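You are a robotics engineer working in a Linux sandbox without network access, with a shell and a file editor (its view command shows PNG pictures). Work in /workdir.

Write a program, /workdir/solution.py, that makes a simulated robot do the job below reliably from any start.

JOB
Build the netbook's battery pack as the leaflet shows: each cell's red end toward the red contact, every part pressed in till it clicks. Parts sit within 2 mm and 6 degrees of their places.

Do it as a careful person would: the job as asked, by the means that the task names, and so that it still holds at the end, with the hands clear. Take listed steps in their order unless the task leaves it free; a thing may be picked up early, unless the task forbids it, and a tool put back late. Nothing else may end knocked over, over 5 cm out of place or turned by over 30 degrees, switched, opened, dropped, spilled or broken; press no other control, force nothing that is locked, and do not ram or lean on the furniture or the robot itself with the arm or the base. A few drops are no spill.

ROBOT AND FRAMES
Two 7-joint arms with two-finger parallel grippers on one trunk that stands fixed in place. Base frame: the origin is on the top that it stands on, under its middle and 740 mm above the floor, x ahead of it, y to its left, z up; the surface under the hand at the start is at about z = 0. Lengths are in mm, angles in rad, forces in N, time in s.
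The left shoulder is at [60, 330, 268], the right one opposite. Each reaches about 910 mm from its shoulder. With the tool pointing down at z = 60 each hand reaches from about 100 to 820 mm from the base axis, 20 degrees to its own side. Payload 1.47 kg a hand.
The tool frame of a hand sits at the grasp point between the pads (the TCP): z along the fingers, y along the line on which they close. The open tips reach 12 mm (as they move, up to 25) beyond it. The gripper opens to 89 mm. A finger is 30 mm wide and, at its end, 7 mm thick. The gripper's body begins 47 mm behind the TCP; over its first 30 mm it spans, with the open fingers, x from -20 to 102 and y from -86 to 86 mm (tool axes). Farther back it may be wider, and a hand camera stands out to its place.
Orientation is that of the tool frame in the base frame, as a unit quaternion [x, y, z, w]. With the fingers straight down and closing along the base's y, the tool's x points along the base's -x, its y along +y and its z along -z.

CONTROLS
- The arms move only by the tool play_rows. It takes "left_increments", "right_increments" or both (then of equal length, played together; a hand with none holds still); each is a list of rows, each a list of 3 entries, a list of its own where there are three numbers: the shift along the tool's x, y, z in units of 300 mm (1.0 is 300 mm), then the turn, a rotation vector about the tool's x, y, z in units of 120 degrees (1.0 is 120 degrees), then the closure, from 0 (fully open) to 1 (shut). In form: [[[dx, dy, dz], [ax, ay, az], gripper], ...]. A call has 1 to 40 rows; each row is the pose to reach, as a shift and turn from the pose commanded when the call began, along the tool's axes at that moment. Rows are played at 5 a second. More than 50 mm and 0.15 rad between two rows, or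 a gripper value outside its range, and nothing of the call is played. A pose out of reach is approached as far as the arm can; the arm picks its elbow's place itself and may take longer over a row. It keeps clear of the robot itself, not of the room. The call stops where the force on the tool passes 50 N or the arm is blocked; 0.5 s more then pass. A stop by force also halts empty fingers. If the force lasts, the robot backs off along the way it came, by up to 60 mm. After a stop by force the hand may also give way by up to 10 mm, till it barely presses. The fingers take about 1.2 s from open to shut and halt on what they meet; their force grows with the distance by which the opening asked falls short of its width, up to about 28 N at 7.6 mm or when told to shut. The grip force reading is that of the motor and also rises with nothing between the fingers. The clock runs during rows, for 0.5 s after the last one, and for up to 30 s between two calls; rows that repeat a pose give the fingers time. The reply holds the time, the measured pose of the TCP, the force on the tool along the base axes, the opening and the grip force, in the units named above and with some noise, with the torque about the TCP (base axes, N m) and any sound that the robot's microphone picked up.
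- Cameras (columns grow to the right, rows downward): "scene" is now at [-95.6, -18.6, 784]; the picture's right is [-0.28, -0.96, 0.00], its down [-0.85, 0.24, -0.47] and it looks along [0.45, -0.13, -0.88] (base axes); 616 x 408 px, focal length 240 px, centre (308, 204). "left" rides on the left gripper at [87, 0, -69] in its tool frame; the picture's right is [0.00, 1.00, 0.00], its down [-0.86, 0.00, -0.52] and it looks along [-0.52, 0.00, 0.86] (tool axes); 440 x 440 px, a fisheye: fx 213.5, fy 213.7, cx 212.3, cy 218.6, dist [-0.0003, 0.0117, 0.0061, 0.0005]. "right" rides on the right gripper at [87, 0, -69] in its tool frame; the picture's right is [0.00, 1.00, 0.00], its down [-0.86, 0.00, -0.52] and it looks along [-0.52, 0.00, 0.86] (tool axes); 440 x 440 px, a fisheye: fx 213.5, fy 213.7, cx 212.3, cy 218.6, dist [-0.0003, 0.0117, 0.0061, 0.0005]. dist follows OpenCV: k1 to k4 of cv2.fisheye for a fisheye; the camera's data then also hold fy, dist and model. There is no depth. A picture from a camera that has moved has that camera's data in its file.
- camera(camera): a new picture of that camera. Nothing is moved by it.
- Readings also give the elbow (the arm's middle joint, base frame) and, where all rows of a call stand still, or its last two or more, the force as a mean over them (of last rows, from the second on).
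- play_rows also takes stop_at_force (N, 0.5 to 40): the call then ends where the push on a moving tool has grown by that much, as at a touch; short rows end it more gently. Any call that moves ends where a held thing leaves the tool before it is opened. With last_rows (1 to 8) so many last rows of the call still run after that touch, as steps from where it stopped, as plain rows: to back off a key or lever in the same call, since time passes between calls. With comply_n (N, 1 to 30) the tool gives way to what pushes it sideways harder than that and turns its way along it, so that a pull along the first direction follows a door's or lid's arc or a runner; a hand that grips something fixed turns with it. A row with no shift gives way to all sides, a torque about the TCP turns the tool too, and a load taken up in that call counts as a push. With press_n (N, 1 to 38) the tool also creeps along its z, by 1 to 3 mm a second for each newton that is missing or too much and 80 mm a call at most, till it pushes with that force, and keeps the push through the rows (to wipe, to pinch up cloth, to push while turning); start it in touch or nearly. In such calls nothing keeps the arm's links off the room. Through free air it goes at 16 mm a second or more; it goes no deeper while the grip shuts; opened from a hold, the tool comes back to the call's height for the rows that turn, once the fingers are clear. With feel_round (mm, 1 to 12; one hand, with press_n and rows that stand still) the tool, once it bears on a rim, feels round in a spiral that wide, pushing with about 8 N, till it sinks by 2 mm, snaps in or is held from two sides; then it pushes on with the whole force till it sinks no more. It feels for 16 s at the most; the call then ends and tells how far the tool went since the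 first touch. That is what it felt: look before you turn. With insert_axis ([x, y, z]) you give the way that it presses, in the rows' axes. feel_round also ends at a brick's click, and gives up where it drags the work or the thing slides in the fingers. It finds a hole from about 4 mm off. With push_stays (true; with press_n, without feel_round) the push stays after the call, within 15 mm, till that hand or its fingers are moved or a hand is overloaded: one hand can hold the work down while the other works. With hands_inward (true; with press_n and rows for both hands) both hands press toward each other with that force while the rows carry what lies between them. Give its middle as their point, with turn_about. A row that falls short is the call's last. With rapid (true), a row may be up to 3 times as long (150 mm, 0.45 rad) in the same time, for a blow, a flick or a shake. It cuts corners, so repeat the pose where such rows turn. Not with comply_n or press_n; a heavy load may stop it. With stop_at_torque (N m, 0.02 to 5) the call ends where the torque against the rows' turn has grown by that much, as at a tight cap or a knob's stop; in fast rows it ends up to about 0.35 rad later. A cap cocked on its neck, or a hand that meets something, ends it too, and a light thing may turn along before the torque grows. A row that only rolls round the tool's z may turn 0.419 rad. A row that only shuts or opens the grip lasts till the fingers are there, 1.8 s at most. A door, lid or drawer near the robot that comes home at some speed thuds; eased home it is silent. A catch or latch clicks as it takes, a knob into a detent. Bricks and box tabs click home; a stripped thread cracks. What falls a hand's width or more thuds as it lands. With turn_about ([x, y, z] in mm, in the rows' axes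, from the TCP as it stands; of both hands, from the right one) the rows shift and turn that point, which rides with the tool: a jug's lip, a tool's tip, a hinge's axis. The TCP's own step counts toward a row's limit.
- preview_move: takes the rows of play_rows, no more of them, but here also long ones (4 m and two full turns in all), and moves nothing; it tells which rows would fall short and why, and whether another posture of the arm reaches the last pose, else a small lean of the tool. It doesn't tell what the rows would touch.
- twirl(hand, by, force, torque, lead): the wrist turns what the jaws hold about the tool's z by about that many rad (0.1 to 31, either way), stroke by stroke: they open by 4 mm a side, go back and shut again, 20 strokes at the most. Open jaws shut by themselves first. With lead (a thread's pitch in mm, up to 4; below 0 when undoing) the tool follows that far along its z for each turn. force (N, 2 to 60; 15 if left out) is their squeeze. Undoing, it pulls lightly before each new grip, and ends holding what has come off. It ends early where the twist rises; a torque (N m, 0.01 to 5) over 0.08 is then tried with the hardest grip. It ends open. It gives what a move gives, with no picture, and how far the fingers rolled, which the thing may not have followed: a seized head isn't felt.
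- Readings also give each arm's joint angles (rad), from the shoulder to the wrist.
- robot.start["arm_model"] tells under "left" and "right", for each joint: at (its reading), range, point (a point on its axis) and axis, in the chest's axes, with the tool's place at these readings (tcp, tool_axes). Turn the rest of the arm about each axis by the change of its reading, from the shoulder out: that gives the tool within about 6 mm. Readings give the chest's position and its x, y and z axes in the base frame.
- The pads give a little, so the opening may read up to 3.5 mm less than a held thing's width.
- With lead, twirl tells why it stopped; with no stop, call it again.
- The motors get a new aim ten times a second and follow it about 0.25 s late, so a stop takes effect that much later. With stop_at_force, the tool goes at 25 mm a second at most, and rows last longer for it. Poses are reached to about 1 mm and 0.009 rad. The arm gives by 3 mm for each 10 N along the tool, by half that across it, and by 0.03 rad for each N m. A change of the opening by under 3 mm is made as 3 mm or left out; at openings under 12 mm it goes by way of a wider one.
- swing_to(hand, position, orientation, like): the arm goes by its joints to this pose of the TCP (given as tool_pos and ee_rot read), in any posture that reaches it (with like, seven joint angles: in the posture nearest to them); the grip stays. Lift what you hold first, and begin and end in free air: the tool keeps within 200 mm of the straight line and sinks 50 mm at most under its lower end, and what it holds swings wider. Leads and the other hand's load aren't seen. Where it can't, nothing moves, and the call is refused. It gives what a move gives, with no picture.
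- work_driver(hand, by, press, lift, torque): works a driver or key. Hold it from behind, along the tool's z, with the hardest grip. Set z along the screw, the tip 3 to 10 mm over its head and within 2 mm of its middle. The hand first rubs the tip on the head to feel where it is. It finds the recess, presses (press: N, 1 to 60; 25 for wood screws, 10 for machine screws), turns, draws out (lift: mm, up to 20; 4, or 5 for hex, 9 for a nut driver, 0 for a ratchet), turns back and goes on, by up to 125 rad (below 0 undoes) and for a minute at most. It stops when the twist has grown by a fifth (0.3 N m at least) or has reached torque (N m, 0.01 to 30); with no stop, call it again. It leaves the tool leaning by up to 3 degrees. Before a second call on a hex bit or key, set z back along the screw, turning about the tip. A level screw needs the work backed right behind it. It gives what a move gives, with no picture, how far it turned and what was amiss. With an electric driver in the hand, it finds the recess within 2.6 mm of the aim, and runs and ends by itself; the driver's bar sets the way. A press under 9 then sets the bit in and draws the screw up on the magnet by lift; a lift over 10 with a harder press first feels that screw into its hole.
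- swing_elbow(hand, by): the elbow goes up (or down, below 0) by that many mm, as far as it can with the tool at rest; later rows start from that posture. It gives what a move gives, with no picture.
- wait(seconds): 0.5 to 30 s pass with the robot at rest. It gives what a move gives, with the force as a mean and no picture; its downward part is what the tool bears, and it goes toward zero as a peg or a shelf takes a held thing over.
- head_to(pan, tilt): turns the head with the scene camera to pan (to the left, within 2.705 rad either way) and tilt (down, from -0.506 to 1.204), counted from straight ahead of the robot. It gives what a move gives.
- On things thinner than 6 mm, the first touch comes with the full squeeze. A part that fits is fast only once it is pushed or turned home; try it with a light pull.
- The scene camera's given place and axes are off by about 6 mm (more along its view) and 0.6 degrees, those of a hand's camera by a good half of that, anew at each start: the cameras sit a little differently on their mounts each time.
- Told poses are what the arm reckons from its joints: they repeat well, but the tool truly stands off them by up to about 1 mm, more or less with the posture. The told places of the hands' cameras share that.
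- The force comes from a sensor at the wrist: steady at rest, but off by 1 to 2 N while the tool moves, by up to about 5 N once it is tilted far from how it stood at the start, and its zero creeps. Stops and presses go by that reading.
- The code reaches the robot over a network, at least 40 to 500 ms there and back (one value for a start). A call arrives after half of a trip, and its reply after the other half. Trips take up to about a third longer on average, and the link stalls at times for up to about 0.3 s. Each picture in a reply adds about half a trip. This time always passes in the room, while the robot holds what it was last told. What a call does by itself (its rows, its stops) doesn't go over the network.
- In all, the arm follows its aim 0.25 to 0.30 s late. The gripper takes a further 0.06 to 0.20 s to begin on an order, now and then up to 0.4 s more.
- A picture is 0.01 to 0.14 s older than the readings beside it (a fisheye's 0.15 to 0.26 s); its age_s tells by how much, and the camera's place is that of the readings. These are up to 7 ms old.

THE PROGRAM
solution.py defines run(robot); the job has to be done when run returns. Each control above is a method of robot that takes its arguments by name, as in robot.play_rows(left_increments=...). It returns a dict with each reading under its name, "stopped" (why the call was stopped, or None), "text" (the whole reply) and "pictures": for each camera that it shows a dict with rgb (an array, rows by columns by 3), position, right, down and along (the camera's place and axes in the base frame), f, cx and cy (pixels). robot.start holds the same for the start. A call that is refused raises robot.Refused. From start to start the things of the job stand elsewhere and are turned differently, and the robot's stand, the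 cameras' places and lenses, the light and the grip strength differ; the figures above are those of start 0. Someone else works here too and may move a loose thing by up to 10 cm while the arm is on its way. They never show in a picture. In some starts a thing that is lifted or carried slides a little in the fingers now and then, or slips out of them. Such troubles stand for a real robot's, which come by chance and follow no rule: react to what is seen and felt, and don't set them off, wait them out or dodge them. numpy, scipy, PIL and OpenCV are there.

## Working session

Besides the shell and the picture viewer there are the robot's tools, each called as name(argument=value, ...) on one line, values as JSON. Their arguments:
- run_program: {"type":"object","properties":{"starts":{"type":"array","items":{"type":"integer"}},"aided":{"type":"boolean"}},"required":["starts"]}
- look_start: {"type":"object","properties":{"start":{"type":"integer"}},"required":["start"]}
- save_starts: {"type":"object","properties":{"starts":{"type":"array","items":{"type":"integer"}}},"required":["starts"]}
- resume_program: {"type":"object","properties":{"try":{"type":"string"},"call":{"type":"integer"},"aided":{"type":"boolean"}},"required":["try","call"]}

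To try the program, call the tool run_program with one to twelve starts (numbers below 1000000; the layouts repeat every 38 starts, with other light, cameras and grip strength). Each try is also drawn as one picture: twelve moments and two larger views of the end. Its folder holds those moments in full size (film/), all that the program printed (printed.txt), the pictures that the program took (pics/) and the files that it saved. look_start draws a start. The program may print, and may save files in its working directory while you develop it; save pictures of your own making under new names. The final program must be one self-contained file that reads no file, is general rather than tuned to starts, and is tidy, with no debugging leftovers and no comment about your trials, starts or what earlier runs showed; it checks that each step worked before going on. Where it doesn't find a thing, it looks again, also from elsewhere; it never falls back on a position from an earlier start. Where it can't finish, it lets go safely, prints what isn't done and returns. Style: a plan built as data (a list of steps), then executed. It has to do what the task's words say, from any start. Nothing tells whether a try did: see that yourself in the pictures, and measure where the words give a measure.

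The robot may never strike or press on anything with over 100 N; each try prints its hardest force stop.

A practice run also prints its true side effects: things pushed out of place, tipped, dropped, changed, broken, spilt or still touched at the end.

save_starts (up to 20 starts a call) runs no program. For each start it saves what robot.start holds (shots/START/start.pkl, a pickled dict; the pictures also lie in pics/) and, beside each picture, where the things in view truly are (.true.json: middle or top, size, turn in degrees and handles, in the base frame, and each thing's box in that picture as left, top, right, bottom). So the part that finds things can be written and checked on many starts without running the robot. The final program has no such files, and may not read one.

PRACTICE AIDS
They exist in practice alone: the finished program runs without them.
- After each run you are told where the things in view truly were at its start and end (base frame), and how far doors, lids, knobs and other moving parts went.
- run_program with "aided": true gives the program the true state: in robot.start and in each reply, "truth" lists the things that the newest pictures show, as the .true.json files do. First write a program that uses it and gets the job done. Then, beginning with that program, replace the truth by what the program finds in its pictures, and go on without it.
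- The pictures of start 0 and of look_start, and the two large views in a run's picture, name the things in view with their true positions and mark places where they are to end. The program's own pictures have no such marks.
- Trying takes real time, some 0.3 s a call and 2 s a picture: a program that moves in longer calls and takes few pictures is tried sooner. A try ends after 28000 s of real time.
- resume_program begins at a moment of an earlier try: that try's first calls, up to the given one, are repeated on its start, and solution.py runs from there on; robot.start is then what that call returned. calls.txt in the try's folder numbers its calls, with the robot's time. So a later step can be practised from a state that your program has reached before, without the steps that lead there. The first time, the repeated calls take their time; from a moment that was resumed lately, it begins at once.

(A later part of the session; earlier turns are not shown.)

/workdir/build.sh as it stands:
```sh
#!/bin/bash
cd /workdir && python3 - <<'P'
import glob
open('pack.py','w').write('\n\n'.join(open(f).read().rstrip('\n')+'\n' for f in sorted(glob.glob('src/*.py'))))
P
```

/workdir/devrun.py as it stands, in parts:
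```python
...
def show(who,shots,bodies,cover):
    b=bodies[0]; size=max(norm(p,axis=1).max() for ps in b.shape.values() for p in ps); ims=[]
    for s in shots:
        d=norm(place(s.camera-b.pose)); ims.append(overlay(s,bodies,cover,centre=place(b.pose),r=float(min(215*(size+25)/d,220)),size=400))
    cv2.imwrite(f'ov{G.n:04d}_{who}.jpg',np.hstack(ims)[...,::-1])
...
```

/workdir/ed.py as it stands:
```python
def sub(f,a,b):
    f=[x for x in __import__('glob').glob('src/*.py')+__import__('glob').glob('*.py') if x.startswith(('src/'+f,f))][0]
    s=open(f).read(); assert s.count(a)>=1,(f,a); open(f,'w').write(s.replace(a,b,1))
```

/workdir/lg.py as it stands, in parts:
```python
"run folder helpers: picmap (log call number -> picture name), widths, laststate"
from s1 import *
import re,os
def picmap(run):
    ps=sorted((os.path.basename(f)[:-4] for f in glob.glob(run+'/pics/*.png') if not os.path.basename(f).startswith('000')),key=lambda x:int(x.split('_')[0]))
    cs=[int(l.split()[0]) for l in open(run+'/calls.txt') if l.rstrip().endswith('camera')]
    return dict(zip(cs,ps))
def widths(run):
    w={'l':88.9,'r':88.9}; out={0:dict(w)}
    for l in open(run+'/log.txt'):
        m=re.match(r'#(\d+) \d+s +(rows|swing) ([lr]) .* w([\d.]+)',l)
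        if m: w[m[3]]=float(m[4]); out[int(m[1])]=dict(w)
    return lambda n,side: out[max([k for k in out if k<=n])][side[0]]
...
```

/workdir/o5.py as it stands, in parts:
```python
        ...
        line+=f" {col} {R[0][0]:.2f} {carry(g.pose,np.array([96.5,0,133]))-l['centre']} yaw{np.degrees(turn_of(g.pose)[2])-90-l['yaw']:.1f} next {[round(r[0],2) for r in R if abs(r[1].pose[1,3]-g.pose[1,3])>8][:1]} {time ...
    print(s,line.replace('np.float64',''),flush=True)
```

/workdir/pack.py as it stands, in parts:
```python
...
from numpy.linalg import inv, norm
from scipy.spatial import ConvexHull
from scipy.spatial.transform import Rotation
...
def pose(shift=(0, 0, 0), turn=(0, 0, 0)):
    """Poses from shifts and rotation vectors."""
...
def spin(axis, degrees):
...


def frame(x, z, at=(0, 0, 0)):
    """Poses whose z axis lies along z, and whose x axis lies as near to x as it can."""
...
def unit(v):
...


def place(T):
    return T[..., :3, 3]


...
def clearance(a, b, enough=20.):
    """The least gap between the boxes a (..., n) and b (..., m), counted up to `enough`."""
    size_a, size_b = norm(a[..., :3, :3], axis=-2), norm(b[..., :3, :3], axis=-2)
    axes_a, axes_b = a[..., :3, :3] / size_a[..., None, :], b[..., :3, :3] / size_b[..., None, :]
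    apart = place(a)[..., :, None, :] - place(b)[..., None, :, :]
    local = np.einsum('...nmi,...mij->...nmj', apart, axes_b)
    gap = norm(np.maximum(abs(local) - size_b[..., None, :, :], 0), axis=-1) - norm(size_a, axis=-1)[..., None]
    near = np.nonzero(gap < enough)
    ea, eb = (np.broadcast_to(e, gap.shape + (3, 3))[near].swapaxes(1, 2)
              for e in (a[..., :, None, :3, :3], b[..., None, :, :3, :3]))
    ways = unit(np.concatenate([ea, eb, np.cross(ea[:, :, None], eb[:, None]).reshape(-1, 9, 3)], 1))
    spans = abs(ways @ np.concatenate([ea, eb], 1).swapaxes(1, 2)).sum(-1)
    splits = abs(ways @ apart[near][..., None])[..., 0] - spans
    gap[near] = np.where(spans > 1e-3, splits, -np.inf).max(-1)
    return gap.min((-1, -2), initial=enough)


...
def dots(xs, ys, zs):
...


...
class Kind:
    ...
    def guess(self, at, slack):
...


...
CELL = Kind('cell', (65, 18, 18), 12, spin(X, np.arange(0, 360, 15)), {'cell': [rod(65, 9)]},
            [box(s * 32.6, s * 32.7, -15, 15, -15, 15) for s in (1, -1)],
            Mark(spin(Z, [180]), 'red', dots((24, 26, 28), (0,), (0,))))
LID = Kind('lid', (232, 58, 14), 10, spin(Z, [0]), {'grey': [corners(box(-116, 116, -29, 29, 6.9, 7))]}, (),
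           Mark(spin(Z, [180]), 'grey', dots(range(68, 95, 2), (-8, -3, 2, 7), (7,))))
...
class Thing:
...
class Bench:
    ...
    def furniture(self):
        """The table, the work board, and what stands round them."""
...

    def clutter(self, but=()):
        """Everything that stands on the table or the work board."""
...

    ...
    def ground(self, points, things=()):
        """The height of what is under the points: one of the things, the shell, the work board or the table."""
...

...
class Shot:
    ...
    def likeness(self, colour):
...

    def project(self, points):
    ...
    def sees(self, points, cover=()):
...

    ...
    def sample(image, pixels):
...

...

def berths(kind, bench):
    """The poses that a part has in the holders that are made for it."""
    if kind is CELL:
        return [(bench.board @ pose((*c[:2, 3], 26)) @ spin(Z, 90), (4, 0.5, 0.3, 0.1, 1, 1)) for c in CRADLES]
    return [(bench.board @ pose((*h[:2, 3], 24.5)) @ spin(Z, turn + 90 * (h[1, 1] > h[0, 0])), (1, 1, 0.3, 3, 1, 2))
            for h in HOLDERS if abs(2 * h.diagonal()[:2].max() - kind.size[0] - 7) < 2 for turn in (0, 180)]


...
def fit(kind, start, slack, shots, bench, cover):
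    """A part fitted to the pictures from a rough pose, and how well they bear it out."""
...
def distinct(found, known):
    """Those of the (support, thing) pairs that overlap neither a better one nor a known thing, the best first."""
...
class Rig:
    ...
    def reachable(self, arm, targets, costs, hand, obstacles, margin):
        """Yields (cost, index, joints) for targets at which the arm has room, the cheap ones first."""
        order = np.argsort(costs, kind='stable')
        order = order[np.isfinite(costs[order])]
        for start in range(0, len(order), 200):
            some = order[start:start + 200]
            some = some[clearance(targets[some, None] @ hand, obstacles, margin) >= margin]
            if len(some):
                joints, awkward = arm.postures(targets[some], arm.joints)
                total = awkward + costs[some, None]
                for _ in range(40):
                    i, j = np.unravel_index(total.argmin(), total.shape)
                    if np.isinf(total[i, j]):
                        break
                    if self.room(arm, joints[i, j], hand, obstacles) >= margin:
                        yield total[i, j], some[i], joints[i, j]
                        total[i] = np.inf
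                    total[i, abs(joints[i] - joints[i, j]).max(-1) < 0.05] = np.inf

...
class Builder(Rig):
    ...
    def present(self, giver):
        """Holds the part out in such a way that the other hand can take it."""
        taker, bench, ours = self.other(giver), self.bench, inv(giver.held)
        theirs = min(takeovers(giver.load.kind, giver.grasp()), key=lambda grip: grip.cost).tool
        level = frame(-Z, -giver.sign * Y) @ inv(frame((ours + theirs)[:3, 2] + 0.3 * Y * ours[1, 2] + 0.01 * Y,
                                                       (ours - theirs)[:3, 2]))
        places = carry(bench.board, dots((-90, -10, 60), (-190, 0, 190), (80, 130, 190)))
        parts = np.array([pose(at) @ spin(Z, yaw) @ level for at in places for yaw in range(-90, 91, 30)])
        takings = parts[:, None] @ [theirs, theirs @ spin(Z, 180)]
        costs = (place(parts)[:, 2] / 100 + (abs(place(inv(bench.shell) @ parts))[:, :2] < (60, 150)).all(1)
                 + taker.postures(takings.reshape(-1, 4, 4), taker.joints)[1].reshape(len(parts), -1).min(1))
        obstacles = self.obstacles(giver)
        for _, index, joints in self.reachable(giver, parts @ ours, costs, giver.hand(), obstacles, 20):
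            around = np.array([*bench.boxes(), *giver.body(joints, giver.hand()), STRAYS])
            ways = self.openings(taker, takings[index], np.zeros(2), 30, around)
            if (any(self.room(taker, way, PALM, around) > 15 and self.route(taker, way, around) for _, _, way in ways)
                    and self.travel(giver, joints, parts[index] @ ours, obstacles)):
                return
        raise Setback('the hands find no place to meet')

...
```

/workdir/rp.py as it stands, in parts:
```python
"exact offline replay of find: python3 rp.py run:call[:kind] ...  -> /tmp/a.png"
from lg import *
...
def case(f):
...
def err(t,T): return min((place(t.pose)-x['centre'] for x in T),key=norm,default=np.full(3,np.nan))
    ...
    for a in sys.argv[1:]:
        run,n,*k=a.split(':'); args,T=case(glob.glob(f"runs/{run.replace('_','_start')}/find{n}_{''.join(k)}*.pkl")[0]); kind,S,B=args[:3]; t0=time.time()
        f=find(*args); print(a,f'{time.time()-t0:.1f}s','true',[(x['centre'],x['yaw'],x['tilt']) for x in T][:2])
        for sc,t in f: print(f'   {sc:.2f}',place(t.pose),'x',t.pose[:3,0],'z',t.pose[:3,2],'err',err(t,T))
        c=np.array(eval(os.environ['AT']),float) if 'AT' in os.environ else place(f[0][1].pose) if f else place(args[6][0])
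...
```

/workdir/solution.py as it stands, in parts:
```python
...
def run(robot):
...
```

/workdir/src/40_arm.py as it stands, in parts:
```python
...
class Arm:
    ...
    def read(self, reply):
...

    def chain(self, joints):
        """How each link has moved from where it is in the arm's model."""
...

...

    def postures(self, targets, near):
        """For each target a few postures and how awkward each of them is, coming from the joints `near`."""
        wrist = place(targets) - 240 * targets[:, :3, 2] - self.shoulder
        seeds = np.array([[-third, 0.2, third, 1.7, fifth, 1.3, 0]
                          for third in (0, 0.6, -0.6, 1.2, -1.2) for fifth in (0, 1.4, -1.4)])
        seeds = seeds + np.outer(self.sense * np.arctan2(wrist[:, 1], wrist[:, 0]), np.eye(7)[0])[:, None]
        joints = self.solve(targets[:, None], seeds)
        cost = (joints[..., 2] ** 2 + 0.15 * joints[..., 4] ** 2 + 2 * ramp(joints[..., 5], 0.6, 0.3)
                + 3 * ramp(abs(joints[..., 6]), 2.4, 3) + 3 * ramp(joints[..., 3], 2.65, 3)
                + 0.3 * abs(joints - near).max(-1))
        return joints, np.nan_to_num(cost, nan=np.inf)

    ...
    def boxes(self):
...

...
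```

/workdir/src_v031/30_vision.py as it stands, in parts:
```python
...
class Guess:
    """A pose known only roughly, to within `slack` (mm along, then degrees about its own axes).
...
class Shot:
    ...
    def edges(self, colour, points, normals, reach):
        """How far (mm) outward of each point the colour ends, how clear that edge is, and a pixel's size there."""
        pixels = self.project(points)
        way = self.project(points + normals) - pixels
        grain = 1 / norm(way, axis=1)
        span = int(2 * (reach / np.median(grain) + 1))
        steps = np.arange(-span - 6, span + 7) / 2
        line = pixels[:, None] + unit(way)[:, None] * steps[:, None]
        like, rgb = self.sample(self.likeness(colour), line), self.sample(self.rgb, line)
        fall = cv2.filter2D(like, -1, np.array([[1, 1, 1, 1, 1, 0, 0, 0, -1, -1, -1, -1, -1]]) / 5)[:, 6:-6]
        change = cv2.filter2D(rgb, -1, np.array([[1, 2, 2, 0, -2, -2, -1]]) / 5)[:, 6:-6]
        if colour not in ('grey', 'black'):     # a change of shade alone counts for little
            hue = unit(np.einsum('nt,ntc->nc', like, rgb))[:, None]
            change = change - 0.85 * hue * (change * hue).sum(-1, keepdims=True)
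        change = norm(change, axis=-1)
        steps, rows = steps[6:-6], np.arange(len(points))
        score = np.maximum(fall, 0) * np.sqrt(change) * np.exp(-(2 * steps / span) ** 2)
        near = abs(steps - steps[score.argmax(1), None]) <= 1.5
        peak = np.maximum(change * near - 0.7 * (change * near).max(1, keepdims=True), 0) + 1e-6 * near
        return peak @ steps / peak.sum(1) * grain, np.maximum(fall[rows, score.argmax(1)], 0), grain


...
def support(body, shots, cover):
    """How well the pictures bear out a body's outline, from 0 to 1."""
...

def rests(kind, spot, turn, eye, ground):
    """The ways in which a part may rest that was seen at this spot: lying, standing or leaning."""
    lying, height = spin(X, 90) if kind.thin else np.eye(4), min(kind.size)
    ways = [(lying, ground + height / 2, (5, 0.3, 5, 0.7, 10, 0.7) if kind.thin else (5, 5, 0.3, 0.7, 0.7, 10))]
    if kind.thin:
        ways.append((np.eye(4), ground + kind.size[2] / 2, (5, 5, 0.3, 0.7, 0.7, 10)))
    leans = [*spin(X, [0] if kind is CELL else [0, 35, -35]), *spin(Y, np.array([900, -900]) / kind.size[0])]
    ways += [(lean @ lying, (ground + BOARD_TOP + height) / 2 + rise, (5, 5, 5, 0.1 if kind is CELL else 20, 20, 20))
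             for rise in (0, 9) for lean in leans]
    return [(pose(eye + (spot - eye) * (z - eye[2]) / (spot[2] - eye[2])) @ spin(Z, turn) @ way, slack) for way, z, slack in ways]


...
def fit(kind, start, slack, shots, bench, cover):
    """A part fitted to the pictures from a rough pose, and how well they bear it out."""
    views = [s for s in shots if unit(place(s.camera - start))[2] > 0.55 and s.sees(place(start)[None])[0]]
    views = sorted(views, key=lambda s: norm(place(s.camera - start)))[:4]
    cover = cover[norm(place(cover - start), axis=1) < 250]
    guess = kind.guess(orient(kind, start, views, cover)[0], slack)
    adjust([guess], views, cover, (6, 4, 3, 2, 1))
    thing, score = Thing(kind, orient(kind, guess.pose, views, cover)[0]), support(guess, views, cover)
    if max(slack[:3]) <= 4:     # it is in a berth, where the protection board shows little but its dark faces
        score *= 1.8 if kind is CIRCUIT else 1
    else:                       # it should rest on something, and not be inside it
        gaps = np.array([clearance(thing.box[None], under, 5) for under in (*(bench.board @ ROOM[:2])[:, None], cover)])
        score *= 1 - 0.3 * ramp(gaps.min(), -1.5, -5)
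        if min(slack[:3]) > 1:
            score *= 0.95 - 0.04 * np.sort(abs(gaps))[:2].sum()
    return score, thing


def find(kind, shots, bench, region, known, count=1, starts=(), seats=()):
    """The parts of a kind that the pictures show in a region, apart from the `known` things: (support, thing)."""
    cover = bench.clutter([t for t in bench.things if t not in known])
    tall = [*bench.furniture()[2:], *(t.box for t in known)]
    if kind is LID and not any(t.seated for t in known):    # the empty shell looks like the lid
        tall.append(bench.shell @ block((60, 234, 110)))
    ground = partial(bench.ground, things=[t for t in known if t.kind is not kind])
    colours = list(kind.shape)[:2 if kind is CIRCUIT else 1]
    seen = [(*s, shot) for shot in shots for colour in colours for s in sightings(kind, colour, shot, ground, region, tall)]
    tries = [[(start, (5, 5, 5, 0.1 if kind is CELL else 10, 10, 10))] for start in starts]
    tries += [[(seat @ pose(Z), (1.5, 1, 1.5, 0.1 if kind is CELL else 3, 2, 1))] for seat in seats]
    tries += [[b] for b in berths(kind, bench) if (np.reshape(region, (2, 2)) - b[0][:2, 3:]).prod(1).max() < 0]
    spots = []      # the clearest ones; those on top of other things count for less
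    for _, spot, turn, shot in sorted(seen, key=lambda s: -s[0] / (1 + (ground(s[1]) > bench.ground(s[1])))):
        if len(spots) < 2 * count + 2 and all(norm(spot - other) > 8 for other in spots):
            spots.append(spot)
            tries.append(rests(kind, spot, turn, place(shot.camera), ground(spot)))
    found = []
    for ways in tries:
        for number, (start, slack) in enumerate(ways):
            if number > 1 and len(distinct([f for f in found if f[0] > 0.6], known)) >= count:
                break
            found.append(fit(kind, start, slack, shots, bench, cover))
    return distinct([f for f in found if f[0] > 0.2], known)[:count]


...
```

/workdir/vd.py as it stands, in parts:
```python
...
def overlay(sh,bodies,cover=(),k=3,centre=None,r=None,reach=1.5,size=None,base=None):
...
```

```bash
cd /workdir; export OMP_NUM_THREADS=1 OPENBLAS_NUM_THREADS=1; python3 - <<'E'
from ed import sub
sub('10',"from scipy.spatial import ConvexHull","from scipy import ndimage\nfrom scipy.spatial import ConvexHull")
sub('30','''def berths(kind, bench):''','''def lumps(kind, shots, region, cover):
    """Rough poses for parts that are propped up in any way: along the lumps of their colour on which pictures agree."""
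    axes = [np.arange(low, high, 3.) for low, high in np.reshape([*region, 1, 60], (3, 2))]
    points = np.stack(np.meshgrid(*axes, indexing='ij'), -1)
    votes, found = np.zeros(points.shape[:3]), []
    for shot in shots:
        pixels = shot.project(points).reshape(len(points), -1, 2)
        like = shot.sample(shot.likeness(next(iter(kind.shape))), pixels).reshape(votes.shape)
        votes[like > 0.3] += like[like > 0.3] * shot.sees(points[like > 0.3], cover)
    solid = votes > np.maximum(1.1, 0.6 * ndimage.maximum_filter(votes, 9))
    labels = ndimage.label(ndimage.binary_dilation(solid), np.ones((3, 3, 3)))[0] * solid
    for label in np.flatnonzero(np.bincount(labels.ravel())[1:] > 15) + 1:
        lump = points[labels == label]
        spreads, ways = np.linalg.eigh(np.cov(lump.T))
        if 0.5 < np.sqrt(12 * spreads[2]) / kind.size[0] < 1.5:
            found.append((votes[labels == label].sum(), frame(ways[:, 2], ways[:, 1], lump.mean(0))))
    rolls = spin(X, [0, 45, 90, 135] if kind.thin else [0])
    return [[(at @ roll @ pose(shift * X), (8, 8, 8, 0.1 if kind is CELL else 25, 25, 25)) for roll in rolls for shift in (0, 7, -7)]
            for _, at in sorted(found, key=lambda f: -f[0])]


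def berths(kind, bench):''')
E
./build.sh; cat > l1.py <<'E'
from rp import *
import pack
fs=sorted(glob.glob(sys.argv[1])); 
for f in fs:
    args,T=case(f); kind,S,B,region,known,count,starts,seats=args
    if kind is LID or (len(S)>2)!=(len(sys.argv)>2): continue
    cover=B.clutter([t for t in B.things if t not in known]); t0=time.time()
    Ls=lumps(kind,S,region,np.array([*B.furniture()[:2],*cover])); t1=time.time()
    F=[fit(kind,s,k,S,B,cover) for ways in Ls[:count+1] for s,k in ways]
    F=distinct(F,known)[:count]
    print(f[9:],len(Ls),f'{t1-t0:.1f}+{time.time()-t1:.1f}s',[(round(sc,2),round(norm(err(t,T)),1),round(norm(err(Thing(kind,min((l[0][0] for l in Ls),key=lambda a:norm(place(a-t.pose)))),T)),1)) for sc,t in F],flush=True)
E
python3 l1.py 'runs/031_start146/find[1-4]??_*.pkl' | sed 's/np.float64//g' | head -40
```

```text
start146/find114_bla.pkl 1 0.1+0.4s [((0.46), (2.0), (7.7))]
start146/find192_bla.pkl 7 1.1+1.2s [((0.24), (4.1), (1.8))]
start146/find211_bla.pkl 3 0.8+1.2s [((0.52), (1.1), (6.1))]
start146/find268_red.pkl 1 0.1+0.5s [((0.49), (1.5), (4.8))]
start146/find295_red.pkl 1 0.1+0.6s [((0.58), (1.3), (4.3))]
start146/find354_yel.pkl 1 0.1+0.7s [((0.61), (1.2), (4.5))]
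start146/find395_yel.pkl 1 0.1+0.6s [((0.37), (1.2), (5.4))]
start146/find401_yel.pkl 1 0.0+0.3s [((0.25), (5.8), (14.5))]
start146/find407_yel.pkl 1 0.1+0.6s [((0.39), (1.6), (6.8))]
start146/find444_yel.pkl 1 0.1+0.5s [((0.56), (1.4), (3.1))]
start146/find474_yel.pkl 1 0.1+0.6s [((0.49), (1.3), (5.9))]
```

```bash
cd /workdir; export OMP_NUM_THREADS=1 OPENBLAS_NUM_THREADS=1; cat > l2.py <<'E'
from rp import *
ims=[]
for a in sys.argv[1:]:
    run,n,*k=a.split(':'); args,T=case(glob.glob(f"runs/{run.replace('_','_start')}/find{n}_{''.join(k)}*.pkl")[0]); kind,S,B,region,known,count,starts,seats=args
    cover=B.clutter([t for t in B.things if t not in known]); t0=time.time()
    Ls=lumps(kind,S,region,np.array([*B.furniture()[:2],*cover])); t1=time.time()
    F=[fit(kind,s,k,S,B,cover) for ways in Ls[:count+1] for s,k in ways]; print(a,len(Ls),[(x['centre'],x['yaw'],x['tilt']) for x in T][:2],np.round([f[0] for f in F],2))
    F=distinct(F,known)[:count]
    for l in Ls[:3]: print('  lump',place(l[0][0]),l[0][0][:3,0])
    for sc,t in F: print(f'   {sc:.2f}',place(t.pose),'x',t.pose[:3,0],'z',t.pose[:3,2],'err',err(t,T),f'{t1-t0:.1f}+{time.time()-t1:.1f}s')
    if F:
        c=np.array(eval(os.environ['AT']),float) if 'AT' in os.environ else place(F[0][1].pose)
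        ims+=[overlay(s,[kind.guess(t.pose,()) for _,t in F],cover,centre=c,r=60,size=400) for s in sorted(S,key=lambda s:norm(place(s.camera)-c))[:2]]
ims+=[0*ims[0]]*(-len(ims)%4 if len(ims)>4 else 0)
cv2.imwrite('/tmp/a.png',np.vstack([np.hstack(ims[i:i+4]) for i in range(0,len(ims),4)])[...,::-1])
E
ls runs/031_start146/ | grep find | tr '\n' ' '; AT=374,6,32 python3 l2.py 031_146:395 031_146:401 031_146:407 031_146:437:yel
```

```text
find1000_cel.pkl find1000_lid.pkl find1000_yel.pkl find1026_cel.pkl find1026_lid.pkl find1026_yel.pkl find1052_cel.pkl find1052_lid.pkl find1052_yel.pkl find1078_cel.pkl find1078_lid.pkl find1078_yel.pkl find1104_cel.pkl find1104_lid.pkl find1104_yel.pkl find1130_cel.pkl find1130_lid.pkl find1130_yel.pkl find114_bla.pkl find1156_cel.pkl find1156_lid.pkl find1156_yel.pkl find1182_cel.pkl find1182_lid.pkl find1182_yel.pkl find1208_cel.pkl find1208_lid.pkl find1208_yel.pkl find1234_cel.pkl find1234_lid.pkl find1234_yel.pkl find1260_cel.pkl find1260_lid.pkl find1260_yel.pkl find1286_cel.pkl find1286_lid.pkl find1286_yel.pkl find1312_cel.pkl find1312_lid.pkl find1312_yel.pkl find192_bla.pkl find211_bla.pkl find268_red.pkl find295_red.pkl find354_yel.pkl find395_yel.pkl find401_yel.pkl find407_yel.pkl find435_cel.pkl find435_lid.pkl find435_yel.pkl find444_yel.pkl find474_yel.pkl find48_bla.pkl find48_cel.pkl find48_lid.pkl find48_pro.pkl find48_red.pkl find48_yel.pkl find54_pro.pkl find558_cel.pkl find558_lid.pkl find558_yel.pkl find584_cel.pkl find584_lid.pkl find584_yel.pkl find610_cel.pkl find610_lid.pkl find610_yel.pkl find636_cel.pkl find636_lid.pkl find636_yel.pkl find662_cel.pkl find662_lid.pkl find662_yel.pkl find688_cel.pkl find688_lid.pkl find688_yel.pkl find714_cel.pkl find714_lid.pkl find714_yel.pkl find740_cel.pkl find740_lid.pkl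 find740_yel.pkl find766_cel.pkl find766_lid.pkl find766_yel.pkl find792_cel.pkl find792_lid.pkl find792_yel.pkl find818_cel.pkl find818_lid.pkl find818_yel.pkl find844_cel.pkl find844_lid.pkl find844_yel.pkl find870_cel.pkl find870_lid.pkl find870_yel.pkl find896_cel.pkl find896_lid.pkl find896_yel.pkl find922_cel.pkl find922_lid.pkl find922_yel.pkl find948_cel.pkl find948_lid.pkl find948_yel.pkl find974_cel.pkl find974_lid.pkl find974_yel.pkl ov0054_find.jpg ov0114_find.jpg ov0192_find.jpg ov0211_find.jpg ov0215_find_top.jpg ov0268_find.jpg ov0271_find_top.jpg ov0274_find_top.jpg ov0277_find_top.jpg ov0295_find.jpg ov0298_find_top.jpg ov0354_find.jpg ov0357_find_top.jpg ov0395_find.jpg ov0401_find.jpg ov0444_find.jpg ov0448_find_top.jpg ov0451_find_top.jpg ov0454_find_top.jpg ov0474_find.jpg ov0477_find_top.jpg 031_146:395 1 [([374.0, 6.0, 32.0], -125.0, 90), ([423.0, 331.0, 15.0], 65.0, 90)] [0.25 0.13 0.26 0.37 0.2  0.36 0.09 0.1  0.14 0.15 0.14 0.2 ]
  lump [372.31   4.96  37.02] [ 0.17 -0.04  0.99]
   0.37 [374.59   5.8   33.08] x [-0.01  0.    1.  ] z [-0.84  0.55 -0.01] err [ 0.59 -0.2   1.08] 0.1+0.8s
031_146:401 1 [([374.0, 6.0, 32.0], -125.0, 90), ([423.0, 331.0, 15.0], 65.0, 90)] [0.21 0.21 0.2  0.21 0.21 0.17 0.15 0.09 0.14 0.11 0.1  0.25]
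  lump [374.56  15.81  42.64] [0.14 0.23 0.96]
   0.25 [369.53   9.72  32.28] x [0.09 0.36 0.93] z [-0.21 -0.9   0.37] err [-4.47  3.72  0.28] 0.0+0.3s
031_146:407 1 [([374.0, 6.0, 32.0], -125.0, 90), ([423.0, 331.0, 15.0], 65.0, 90)] [0.38 0.35 0.39 0.09 0.08 0.08 0.11 0.09 0.1  0.36 0.23 0.37]
  lump [373.98   5.42  38.76] [ 0.28 -0.08  0.96]
   0.39 [375.01   5.48  33.17] x [0.03 0.01 1.  ] z [ 0.85 -0.53 -0.02] err [ 1.01 -0.52  1.17] 0.1+0.7sTraceback (most recent call last):
  File "/workdir/l2.py", line 4, in <module>
    run,n,*k=a.split(':'); args,T=case(glob.glob(f"runs/{run.replace('_','_start')}/find{n}_{''.join(k)}*.pkl")[0]); kind,S,B,region,known,count,starts,seats=args
                                       ~~~~~~~~~~~~~~~~~~~~~~~~~~~~~~~~~~~~~~~~~~~~~~~~~~~~~~~~~~~~~~~~~~~~~~~~^^^
IndexError: list index out of range
```

View /tmp/a.png

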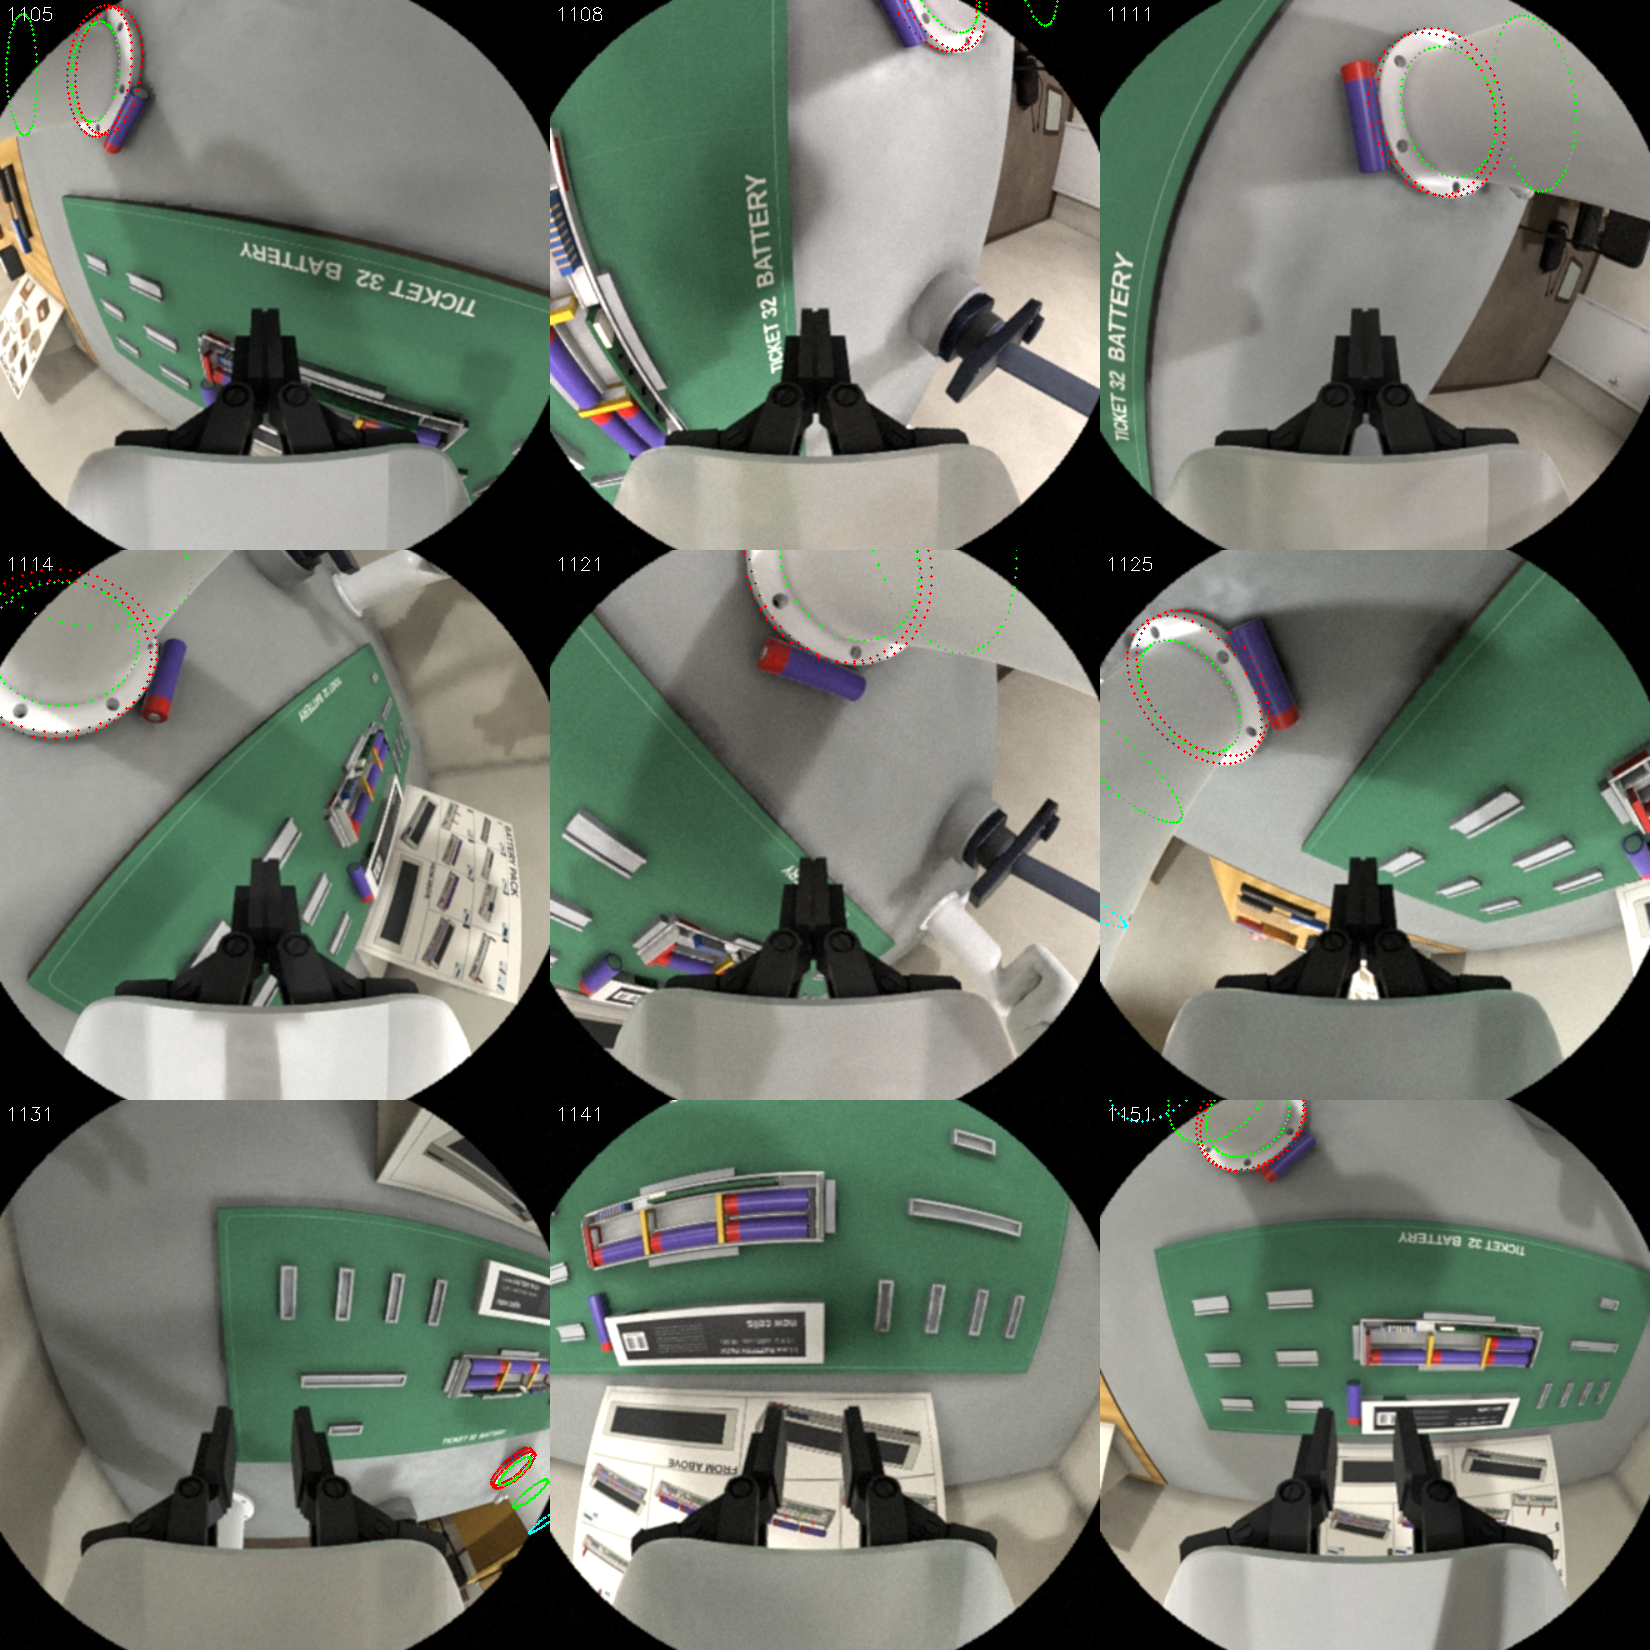

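```bash
cd /workdir; export OMP_NUM_THREADS=1 OPENBLAS_NUM_THREADS=1; AT=374,6,32 python3 l2.py 031_146:435:yel 031_146:558:yel 031_146:48:bla 031_146:48:pro 031_146:48:cel 2>&1 | cut -c1-250
```

```text
(no output)
```

```bash
cd /workdir; export OMP_NUM_THREADS=1 OPENBLAS_NUM_THREADS=1; AT=374,6,32 python3 -u l2.py 031_146:435:yel 031_146:558:yel 031_146:48:bla ; echo rc $?; free -m
```

```text
031_146:435:yel 3 [([374.0, 6.0, 32.0], -125.0, 90), ([423.0, 331.0, 15.0], 65.0, 90)] [0.28 0.28 0.28 0.29 0.28 0.3  0.1  0.1  0.07 0.21 0.23 0.21 0.43 0.21 0.44 0.37 0.18 0.43 0.13 0.1  0.15 0.18 0.17 0.28 0.1  0.14 0.06 0.09 0.11 0.02 0.05 0.07 0.07 0.09 0.08 0.03]
  lump [373.51   6.01  35.97] [0.18 0.06 0.98]
  lump [417.76 327.    17.3 ] [-0.49 -0.71  0.51]
  lump [372.96 -17.28  21.09] [0.01 0.14 0.99]
   0.44 [422.16 331.26  13.78] x [-0.76 -0.64  0.07] z [-0.64  0.77 -0.01] err [-0.84  0.26 -1.22] 2.2+3.4s
   0.30 [374.18   6.59  33.18] x [-0.04  0.    1.  ] z [ 0.87 -0.49  0.04] err [0.18 0.59 1.18] 2.2+3.4s
031_146:558:yel 2 [([374.0, 6.0, 32.0], -125.0, 90), ([336.0, -9.0, 24.0], 90.0, 0)] [0.12 0.11 0.12 0.11 0.12 0.11 0.09 0.16 0.07 0.11 0.14 0.1  0.31 0.29 0.27 0.21 0.23 0.17 0.11 0.12 0.11 0.3  0.28 0.23]
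  lump [330.29  -1.84  42.98] [-0.25  0.56  0.79]
  lump [372.31   6.05  38.31] [-0.28 -0.02 -0.96]
   0.31 [374.13   6.35  32.6 ] x [ 0.03 -0.   -1.  ] z [ 0.81 -0.59  0.03] err [0.13 0.35 0.6 ] 2.0+2.4s
031_146:48:bla 24 [([415.0, 125.0, 25.0], -90.0, 0)] [0.   0.   0.   0.   0.   0.   0.   0.   0.   0.   0.   0.   0.05 0.02 0.08 0.04 0.02 0.06 0.04 0.01 0.04 0.05 0.02 0.06]
  lump [35.68 75.27 51.62] [-0.25  0.96 -0.09]
  lump [560.78 171.8   19.9 ] [ 0.36  0.92 -0.17]
  lump [333.97  60.91  18.66] [-1.   -0.01  0.06]
   0.08 [559.4  159.43  18.65] x [ 0.44  0.85 -0.29] z [ 0.44 -0.48 -0.76] err [144.4   34.43  -6.35] 57.6+0.7s
rc 0
               total        used        free      shared  buff/cache   available
Mem:            3984         402        3612          13         187        3582
Swap:              0           0           0
```

```bash
cd /workdir; export OMP_NUM_THREADS=1 OPENBLAS_NUM_THREADS=1; python3 - <<'E'
from ed import sub
s=open('src/30_vision.py').read(); a=s.index('def lumps('); b=s.index('def berths(')
s=s[:a]+'''def props(kind, spot, shots, cover):
    """Yields the ways in which a short part may be propped up near a spot: along the lump of its colour that two pictures show."""
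    if kind.size[0] > 100:
        return
    steps = np.arange(-54, 55, 3)
    points = spot * (1, 1, 0) + dots(steps, steps, range(1, 60, 3)).reshape(len(steps), len(steps), -1, 3)
    votes = np.zeros(points.shape[:3])
    for shot in views_of(spot, shots):
        pixels = shot.project(points).reshape(len(steps), -1, 2)
        like = shot.sample(shot.likeness(next(iter(kind.shape))), pixels).reshape(votes.shape)
        votes[like > 0.3] += like[like > 0.3] * shot.sees(points[like > 0.3], near(spot, cover))
    solid = votes > max(1.1, 0.6 * votes.max())
    labels = ndimage.label(ndimage.binary_dilation(solid), np.ones((3, 3, 3)))[0]
    if solid.sum() > 15:
        lump = points[solid & (labels == np.bincount(labels[solid]).argmax())]
        axes = np.linalg.eigh(np.cov(lump.T))[1]
        for roll in spin(X, [0, 45, 90, 135] if kind.thin else [0]):
            yield frame(axes[:, 2], axes[:, 1], lump.mean(0)) @ roll, (8, 8, 8, 0.1 if kind is CELL else 25, 25, 25)


'''+s[b:]
open('src/30_vision.py','w').write(s)
sub('30','''def rests(kind,''','''def views_of(spot, shots):
    """The nearest few of the pictures that show a spot from above."""
    views = [shot for shot in shots if unit(place(shot.camera) - spot)[2] > 0.55 and shot.sees(spot[None])[0]]
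    return sorted(views, key=lambda shot: norm(place(shot.camera) - spot))[:4]


def near(spot, boxes):
    return boxes[norm(place(boxes) - spot, axis=1) < 250]


def rests(kind,''')
sub('30','''    views = [s for s in shots if unit(place(s.camera - start))[2] > 0.55 and s.sees(place(start)[None])[0]]
    views = sorted(views, key=lambda s: norm(place(s.camera - start)))[:4]
    cover = cover[norm(place(cover - start), axis=1) < 250]
''','''    views, cover = views_of(place(start), shots), near(place(start), cover)
''')
sub('30','''    if max(slack[:3]) <= 4:''','''    if not kind.mark:           # the rim of an empty holder looks like a contact's metal strip
        score = min(score, 2 * support(Guess(guess.pose, (), dict([*kind.shape.items()][:1])), views, cover))
    if max(slack[:3]) <= 4:''')
sub('30','''            tries.append(rests(kind, spot, turn, place(shot.camera), ground(spot)))''','''            tries.append(itertools.chain(rests(kind, spot, turn, place(shot.camera), ground(spot)), props(kind, spot, shots, cover)))''')
sub('30','''        near = abs(steps - steps[score.argmax(1), None]) <= 1.5
        peak = np.maximum(change * near - 0.7 * (change * near).max(1, keepdims=True), 0) + 1e-6 * near
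''','''        close = abs(steps - steps[score.argmax(1), None]) <= 1.5
        peak = np.maximum(change * close - 0.7 * (change * close).max(1, keepdims=True), 0) + 1e-6 * close
''')
sub('10','''    near = np.nonzero(gap < enough)
    ea, eb = (np.broadcast_to(e, gap.shape + (3, 3))[near].swapaxes(1, 2)''','''    close = np.nonzero(gap < enough)
    ea, eb = (np.broadcast_to(e, gap.shape + (3, 3))[close].swapaxes(1, 2)''')
sub('10','''apart[near][..., None])[..., 0] - spans
    gap[near] =''','''apart[close][..., None])[..., 0] - spans
    gap[close] =''')
sub('40','''def postures(self, targets, near):
        """For each target a few postures and how awkward each of them is, coming from the joints `near`."""''','''def postures(self, targets):
        """For each target a few postures, and how awkward each of them is to take up."""''')
sub('40','abs(joints - near)','abs(joints - self.joints)')
sub('50','arm.postures(targets[some], arm.joints)','arm.postures(targets[some])')
sub('60','taker.postures(takings.reshape(-1, 4, 4), taker.joints)','taker.postures(takings.reshape(-1, 4, 4))')
E
./build.sh; cat > l1.py <<'E'
"replay all finds matching the globs, compare with the logged result; prints only changes / errors"
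from rp import *
for f in sorted(x for g in sys.argv[1:] for x in glob.glob(g)):
    args,T=case(f); kind,S=args[:2]; n=re.findall(r'find(\d+)',f)[0]; t0=time.time(); F=find(*args)
    old=[(float(m[1]),norm(eval(m[2])) if m[2] else np.nan) for l in open(os.path.dirname(f)+'/log.txt') if l.startswith(f'#{n} ') and (m:=re.search(rf'find {kind.name} ([\d.]+) .*?(?:err(\[.*?\])|$)',l))]
    new=[(sc,norm(err(t,T))) for sc,t in F]
    if len(old)!=len(new) or any(e>2.5 or abs(s-o[0])>0.05 for (s,e),o in zip(new,old)) or 'ALL' in os.environ:
        print(f[5:],f'{time.time()-t0:.0f}s','old',np.round(old,2).tolist(),'new',np.round(new,2).tolist(),flush=True)
E
(python3 l1.py 'runs/031_start146/find[1-5]??_[byr]*.pkl' 'runs/031_start146/find48_*' 'runs/031_start1[12]?/find*' > /tmp/l1a.txt 2>&1 &) ; timeout 570 python3 l1.py  'runs/031_start148/find???_*' 'runs/031_start13?/find*' 'runs/031_start149/find*' > /tmp/l1b.txt 2>&1; cat /tmp/l1a.txt /tmp/l1b.txt
```

```text
031_start146/find395_yel.pkl 4s old [[0.26, 129.59]] new [[0.37, 1.12]]
031_start146/find401_yel.pkl 2s old [[0.26, 18.58]] new []
031_start146/find407_yel.pkl 4s old [] new [[0.38, 1.65]]
031_start146/find435_yel.pkl 14s old [[0.69, 0.81]] new [[0.69, 0.84], [0.28, 1.97]]
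031_start138/find317_yel.pkl 5s old [[0.27, 6.48]] new [[0.27, 6.51]]
031_start138/find323_yel.pkl 7s old [[0.34, 5.72]] new [[0.34, 5.74]]
031_start138/find331_yel.pkl 5s old [[0.31, 2.95]] new [[0.31, 3.0]]
```

```bash
cd /workdir; export OMP_NUM_THREADS=1 OPENBLAS_NUM_THREADS=1; R=55 python3 rp.py 031_138:317 031_138:323 031_138:331 031_146:401; cd runs;  show(){ echo "== $1 $2"; awk -v a=$2 -v b=$3 '{n=substr($1,2)+0; if(n>=a&&n<=b) print}' 031_start$1/log.txt | grep -v "s    swing" | cut -c1-175; }; show 138 309 362
```

```text
031_138:317 4.6s true [([401.0, -39.0, 20.0], -176.0, 47), ([469.0, 337.0, 15.0], 134.0, 90)]
   0.27 [407.43 -38.36  20.79] x [-0.08  1.    0.01] z [ 0.   -0.01  1.  ] err [6.43 0.64 0.79]
031_138:323 4.6s true [([401.0, -39.0, 20.0], -176.0, 47), ([469.0, 337.0, 15.0], 134.0, 90)]
   0.34 [402.39 -38.34  14.47] x [-0.06  1.   -0.  ] z [1.   0.06 0.  ] err [ 1.39  0.66 -5.53]
031_138:331 4.7s true [([401.0, -39.0, 20.0], -176.0, 47), ([469.0, 337.0, 15.0], 134.0, 90)]
   0.31 [401.75 -37.56  22.52] x [-0.1   0.99  0.03] z [0.75 0.06 0.65] err [0.75 1.44 2.52]
031_146:401 2.4s true [([374.0, 6.0, 32.0], -125.0, 90), ([423.0, 331.0, 15.0], 65.0, 90)]
== 138 309
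#309 586s SETBACK present the yellow contact slipped out of the left hand
#309 586s SETBACK hand_over the yellow contact slipped out of the left hand
#309 586s back_off 
#309 586s ===== left link cpu 172
#309 586s locate right 
#317 600s   find yellow contact 0.27 [407.4, -38.4, 20.8] x[-0.08, 1.0, 0.01] z[0.0, -0.01, 1.0] err[6.4, 0.6, 0.8] true yaw-176.0 tilt47 4s
#323 612s   find yellow contact 0.34 [402.4, -38.3, 14.5] x[-0.06, 1.0, -0.0] z[1.0, 0.06, 0.0] err[1.4, 0.7, -5.5] true yaw-176.0 tilt47 4s
#323 612s nudge right 
#323 612s SETBACK nudge the fingers cannot get at the yellow contact
#323 612s back_off 
#324 619s    rows r n4 d[0.0, -0.1, -30.0] a[0.0, -0.0, 0.0] feel 8 -> [425.9, -111.2, 103.2] F[0.5, -0.1, -0.1] w28.8 
#325 621s ===== left link cpu 183
#325 621s locate left 
#331 632s   find yellow contact 0.31 [401.7, -37.6, 22.5] x[-0.1, 0.99, 0.03] z[0.75, 0.06, 0.65] err[0.7, 1.4, 2.5] true yaw-176.0 tilt47 4s
#331 632s pick left 
#331 632s find_top left 
#332 638s    rows l n1 d[0.0, -0.0, 0.0] a[0.0, -0.0, -0.0] feel None -> [328.5, -7.6, 84.5] F[1.6, 0.8, -0.2] w50.8 
#334 642s    rows l n1 d[0.0, 0.0, 0.0] a[0.0, -0.0, 0.0] feel None -> [372.9, -41.7, 80.3] F[1.4, 0.8, 0.1] w46.8 
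#336 643s   pick sup [0.4, 0.43, 0.37] moved [-0.4, 0.1, -0.0, 0.3, -0.2, -0.0] err[0.7, 1.1, 2.5] true yaw-176.0 tilt47 lens[0.2, -0.2, 0.0, 0.0, 0.0, -0.0] lens[0.1, 0.1, 0.
#336 643s close_on left w41.0 gap3 cost6.1 tool [0.0, 23.0, 15.0] x[0.0, 0.0, 1.0] z[0.0, -1.0, 0.0]
#337 647s    rows l n1 d[-0.6, 0.8, 24.8] a[-0.0, -0.3, 0.2] feel 6 -> [387.2, -41.2, 60.8] F[1.5, 0.8, -0.3] w46.8 
#338 648s    rows l n1 d[0.7, -0.3, 0.4] a[0.0, -0.2, 0.1] feel 6 -> [388.3, -41.0, 61.1] F[1.5, 1.0, -0.2] w46.8 
#339 649s    rows l n1 d[0.1, -0.3, 0.1] a[-0.0, 0.1, 0.1] feel 6 -> [388.3, -40.9, 60.9] F[1.9, 1.0, -0.5] w46.8 
#340 651s    rows l n4 d[0.5, -0.5, 15.1] a[0.1, 0.3, 0.2] feel 4 -> [399.0, -38.6, 50.3] F[1.2, 0.7, -0.4] w46.8 
#341 652s    rows l n1 d[0.0, -0.0, 0.0] a[0.0, 0.0, -0.0] feel None -> [398.8, -38.9, 50.5] F[1.0, 0.8, -0.2] w0.0 
#342 654s    rows l n1 d[0.0, 0.0, 0.0] a[0.0, 0.0, -0.0] feel None -> [398.8, -38.8, 50.4] F[1.1, 0.5, -0.4] w47.2 
#343 656s    rows l n3 d[0.0, 0.0, -35.0] a[0.0, 0.0, -0.0] feel None -> [375.2, -41.0, 76.0] F[2.0, 1.0, -0.1] w47.2 
#343 656s SETBACK close_on the fingers missed the yellow contact
#343 656s SETBACK pick the fingers missed the yellow contact
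#343 656s back_off 
#344 659s ===== left link cpu 189
#344 659s take_stock 
```

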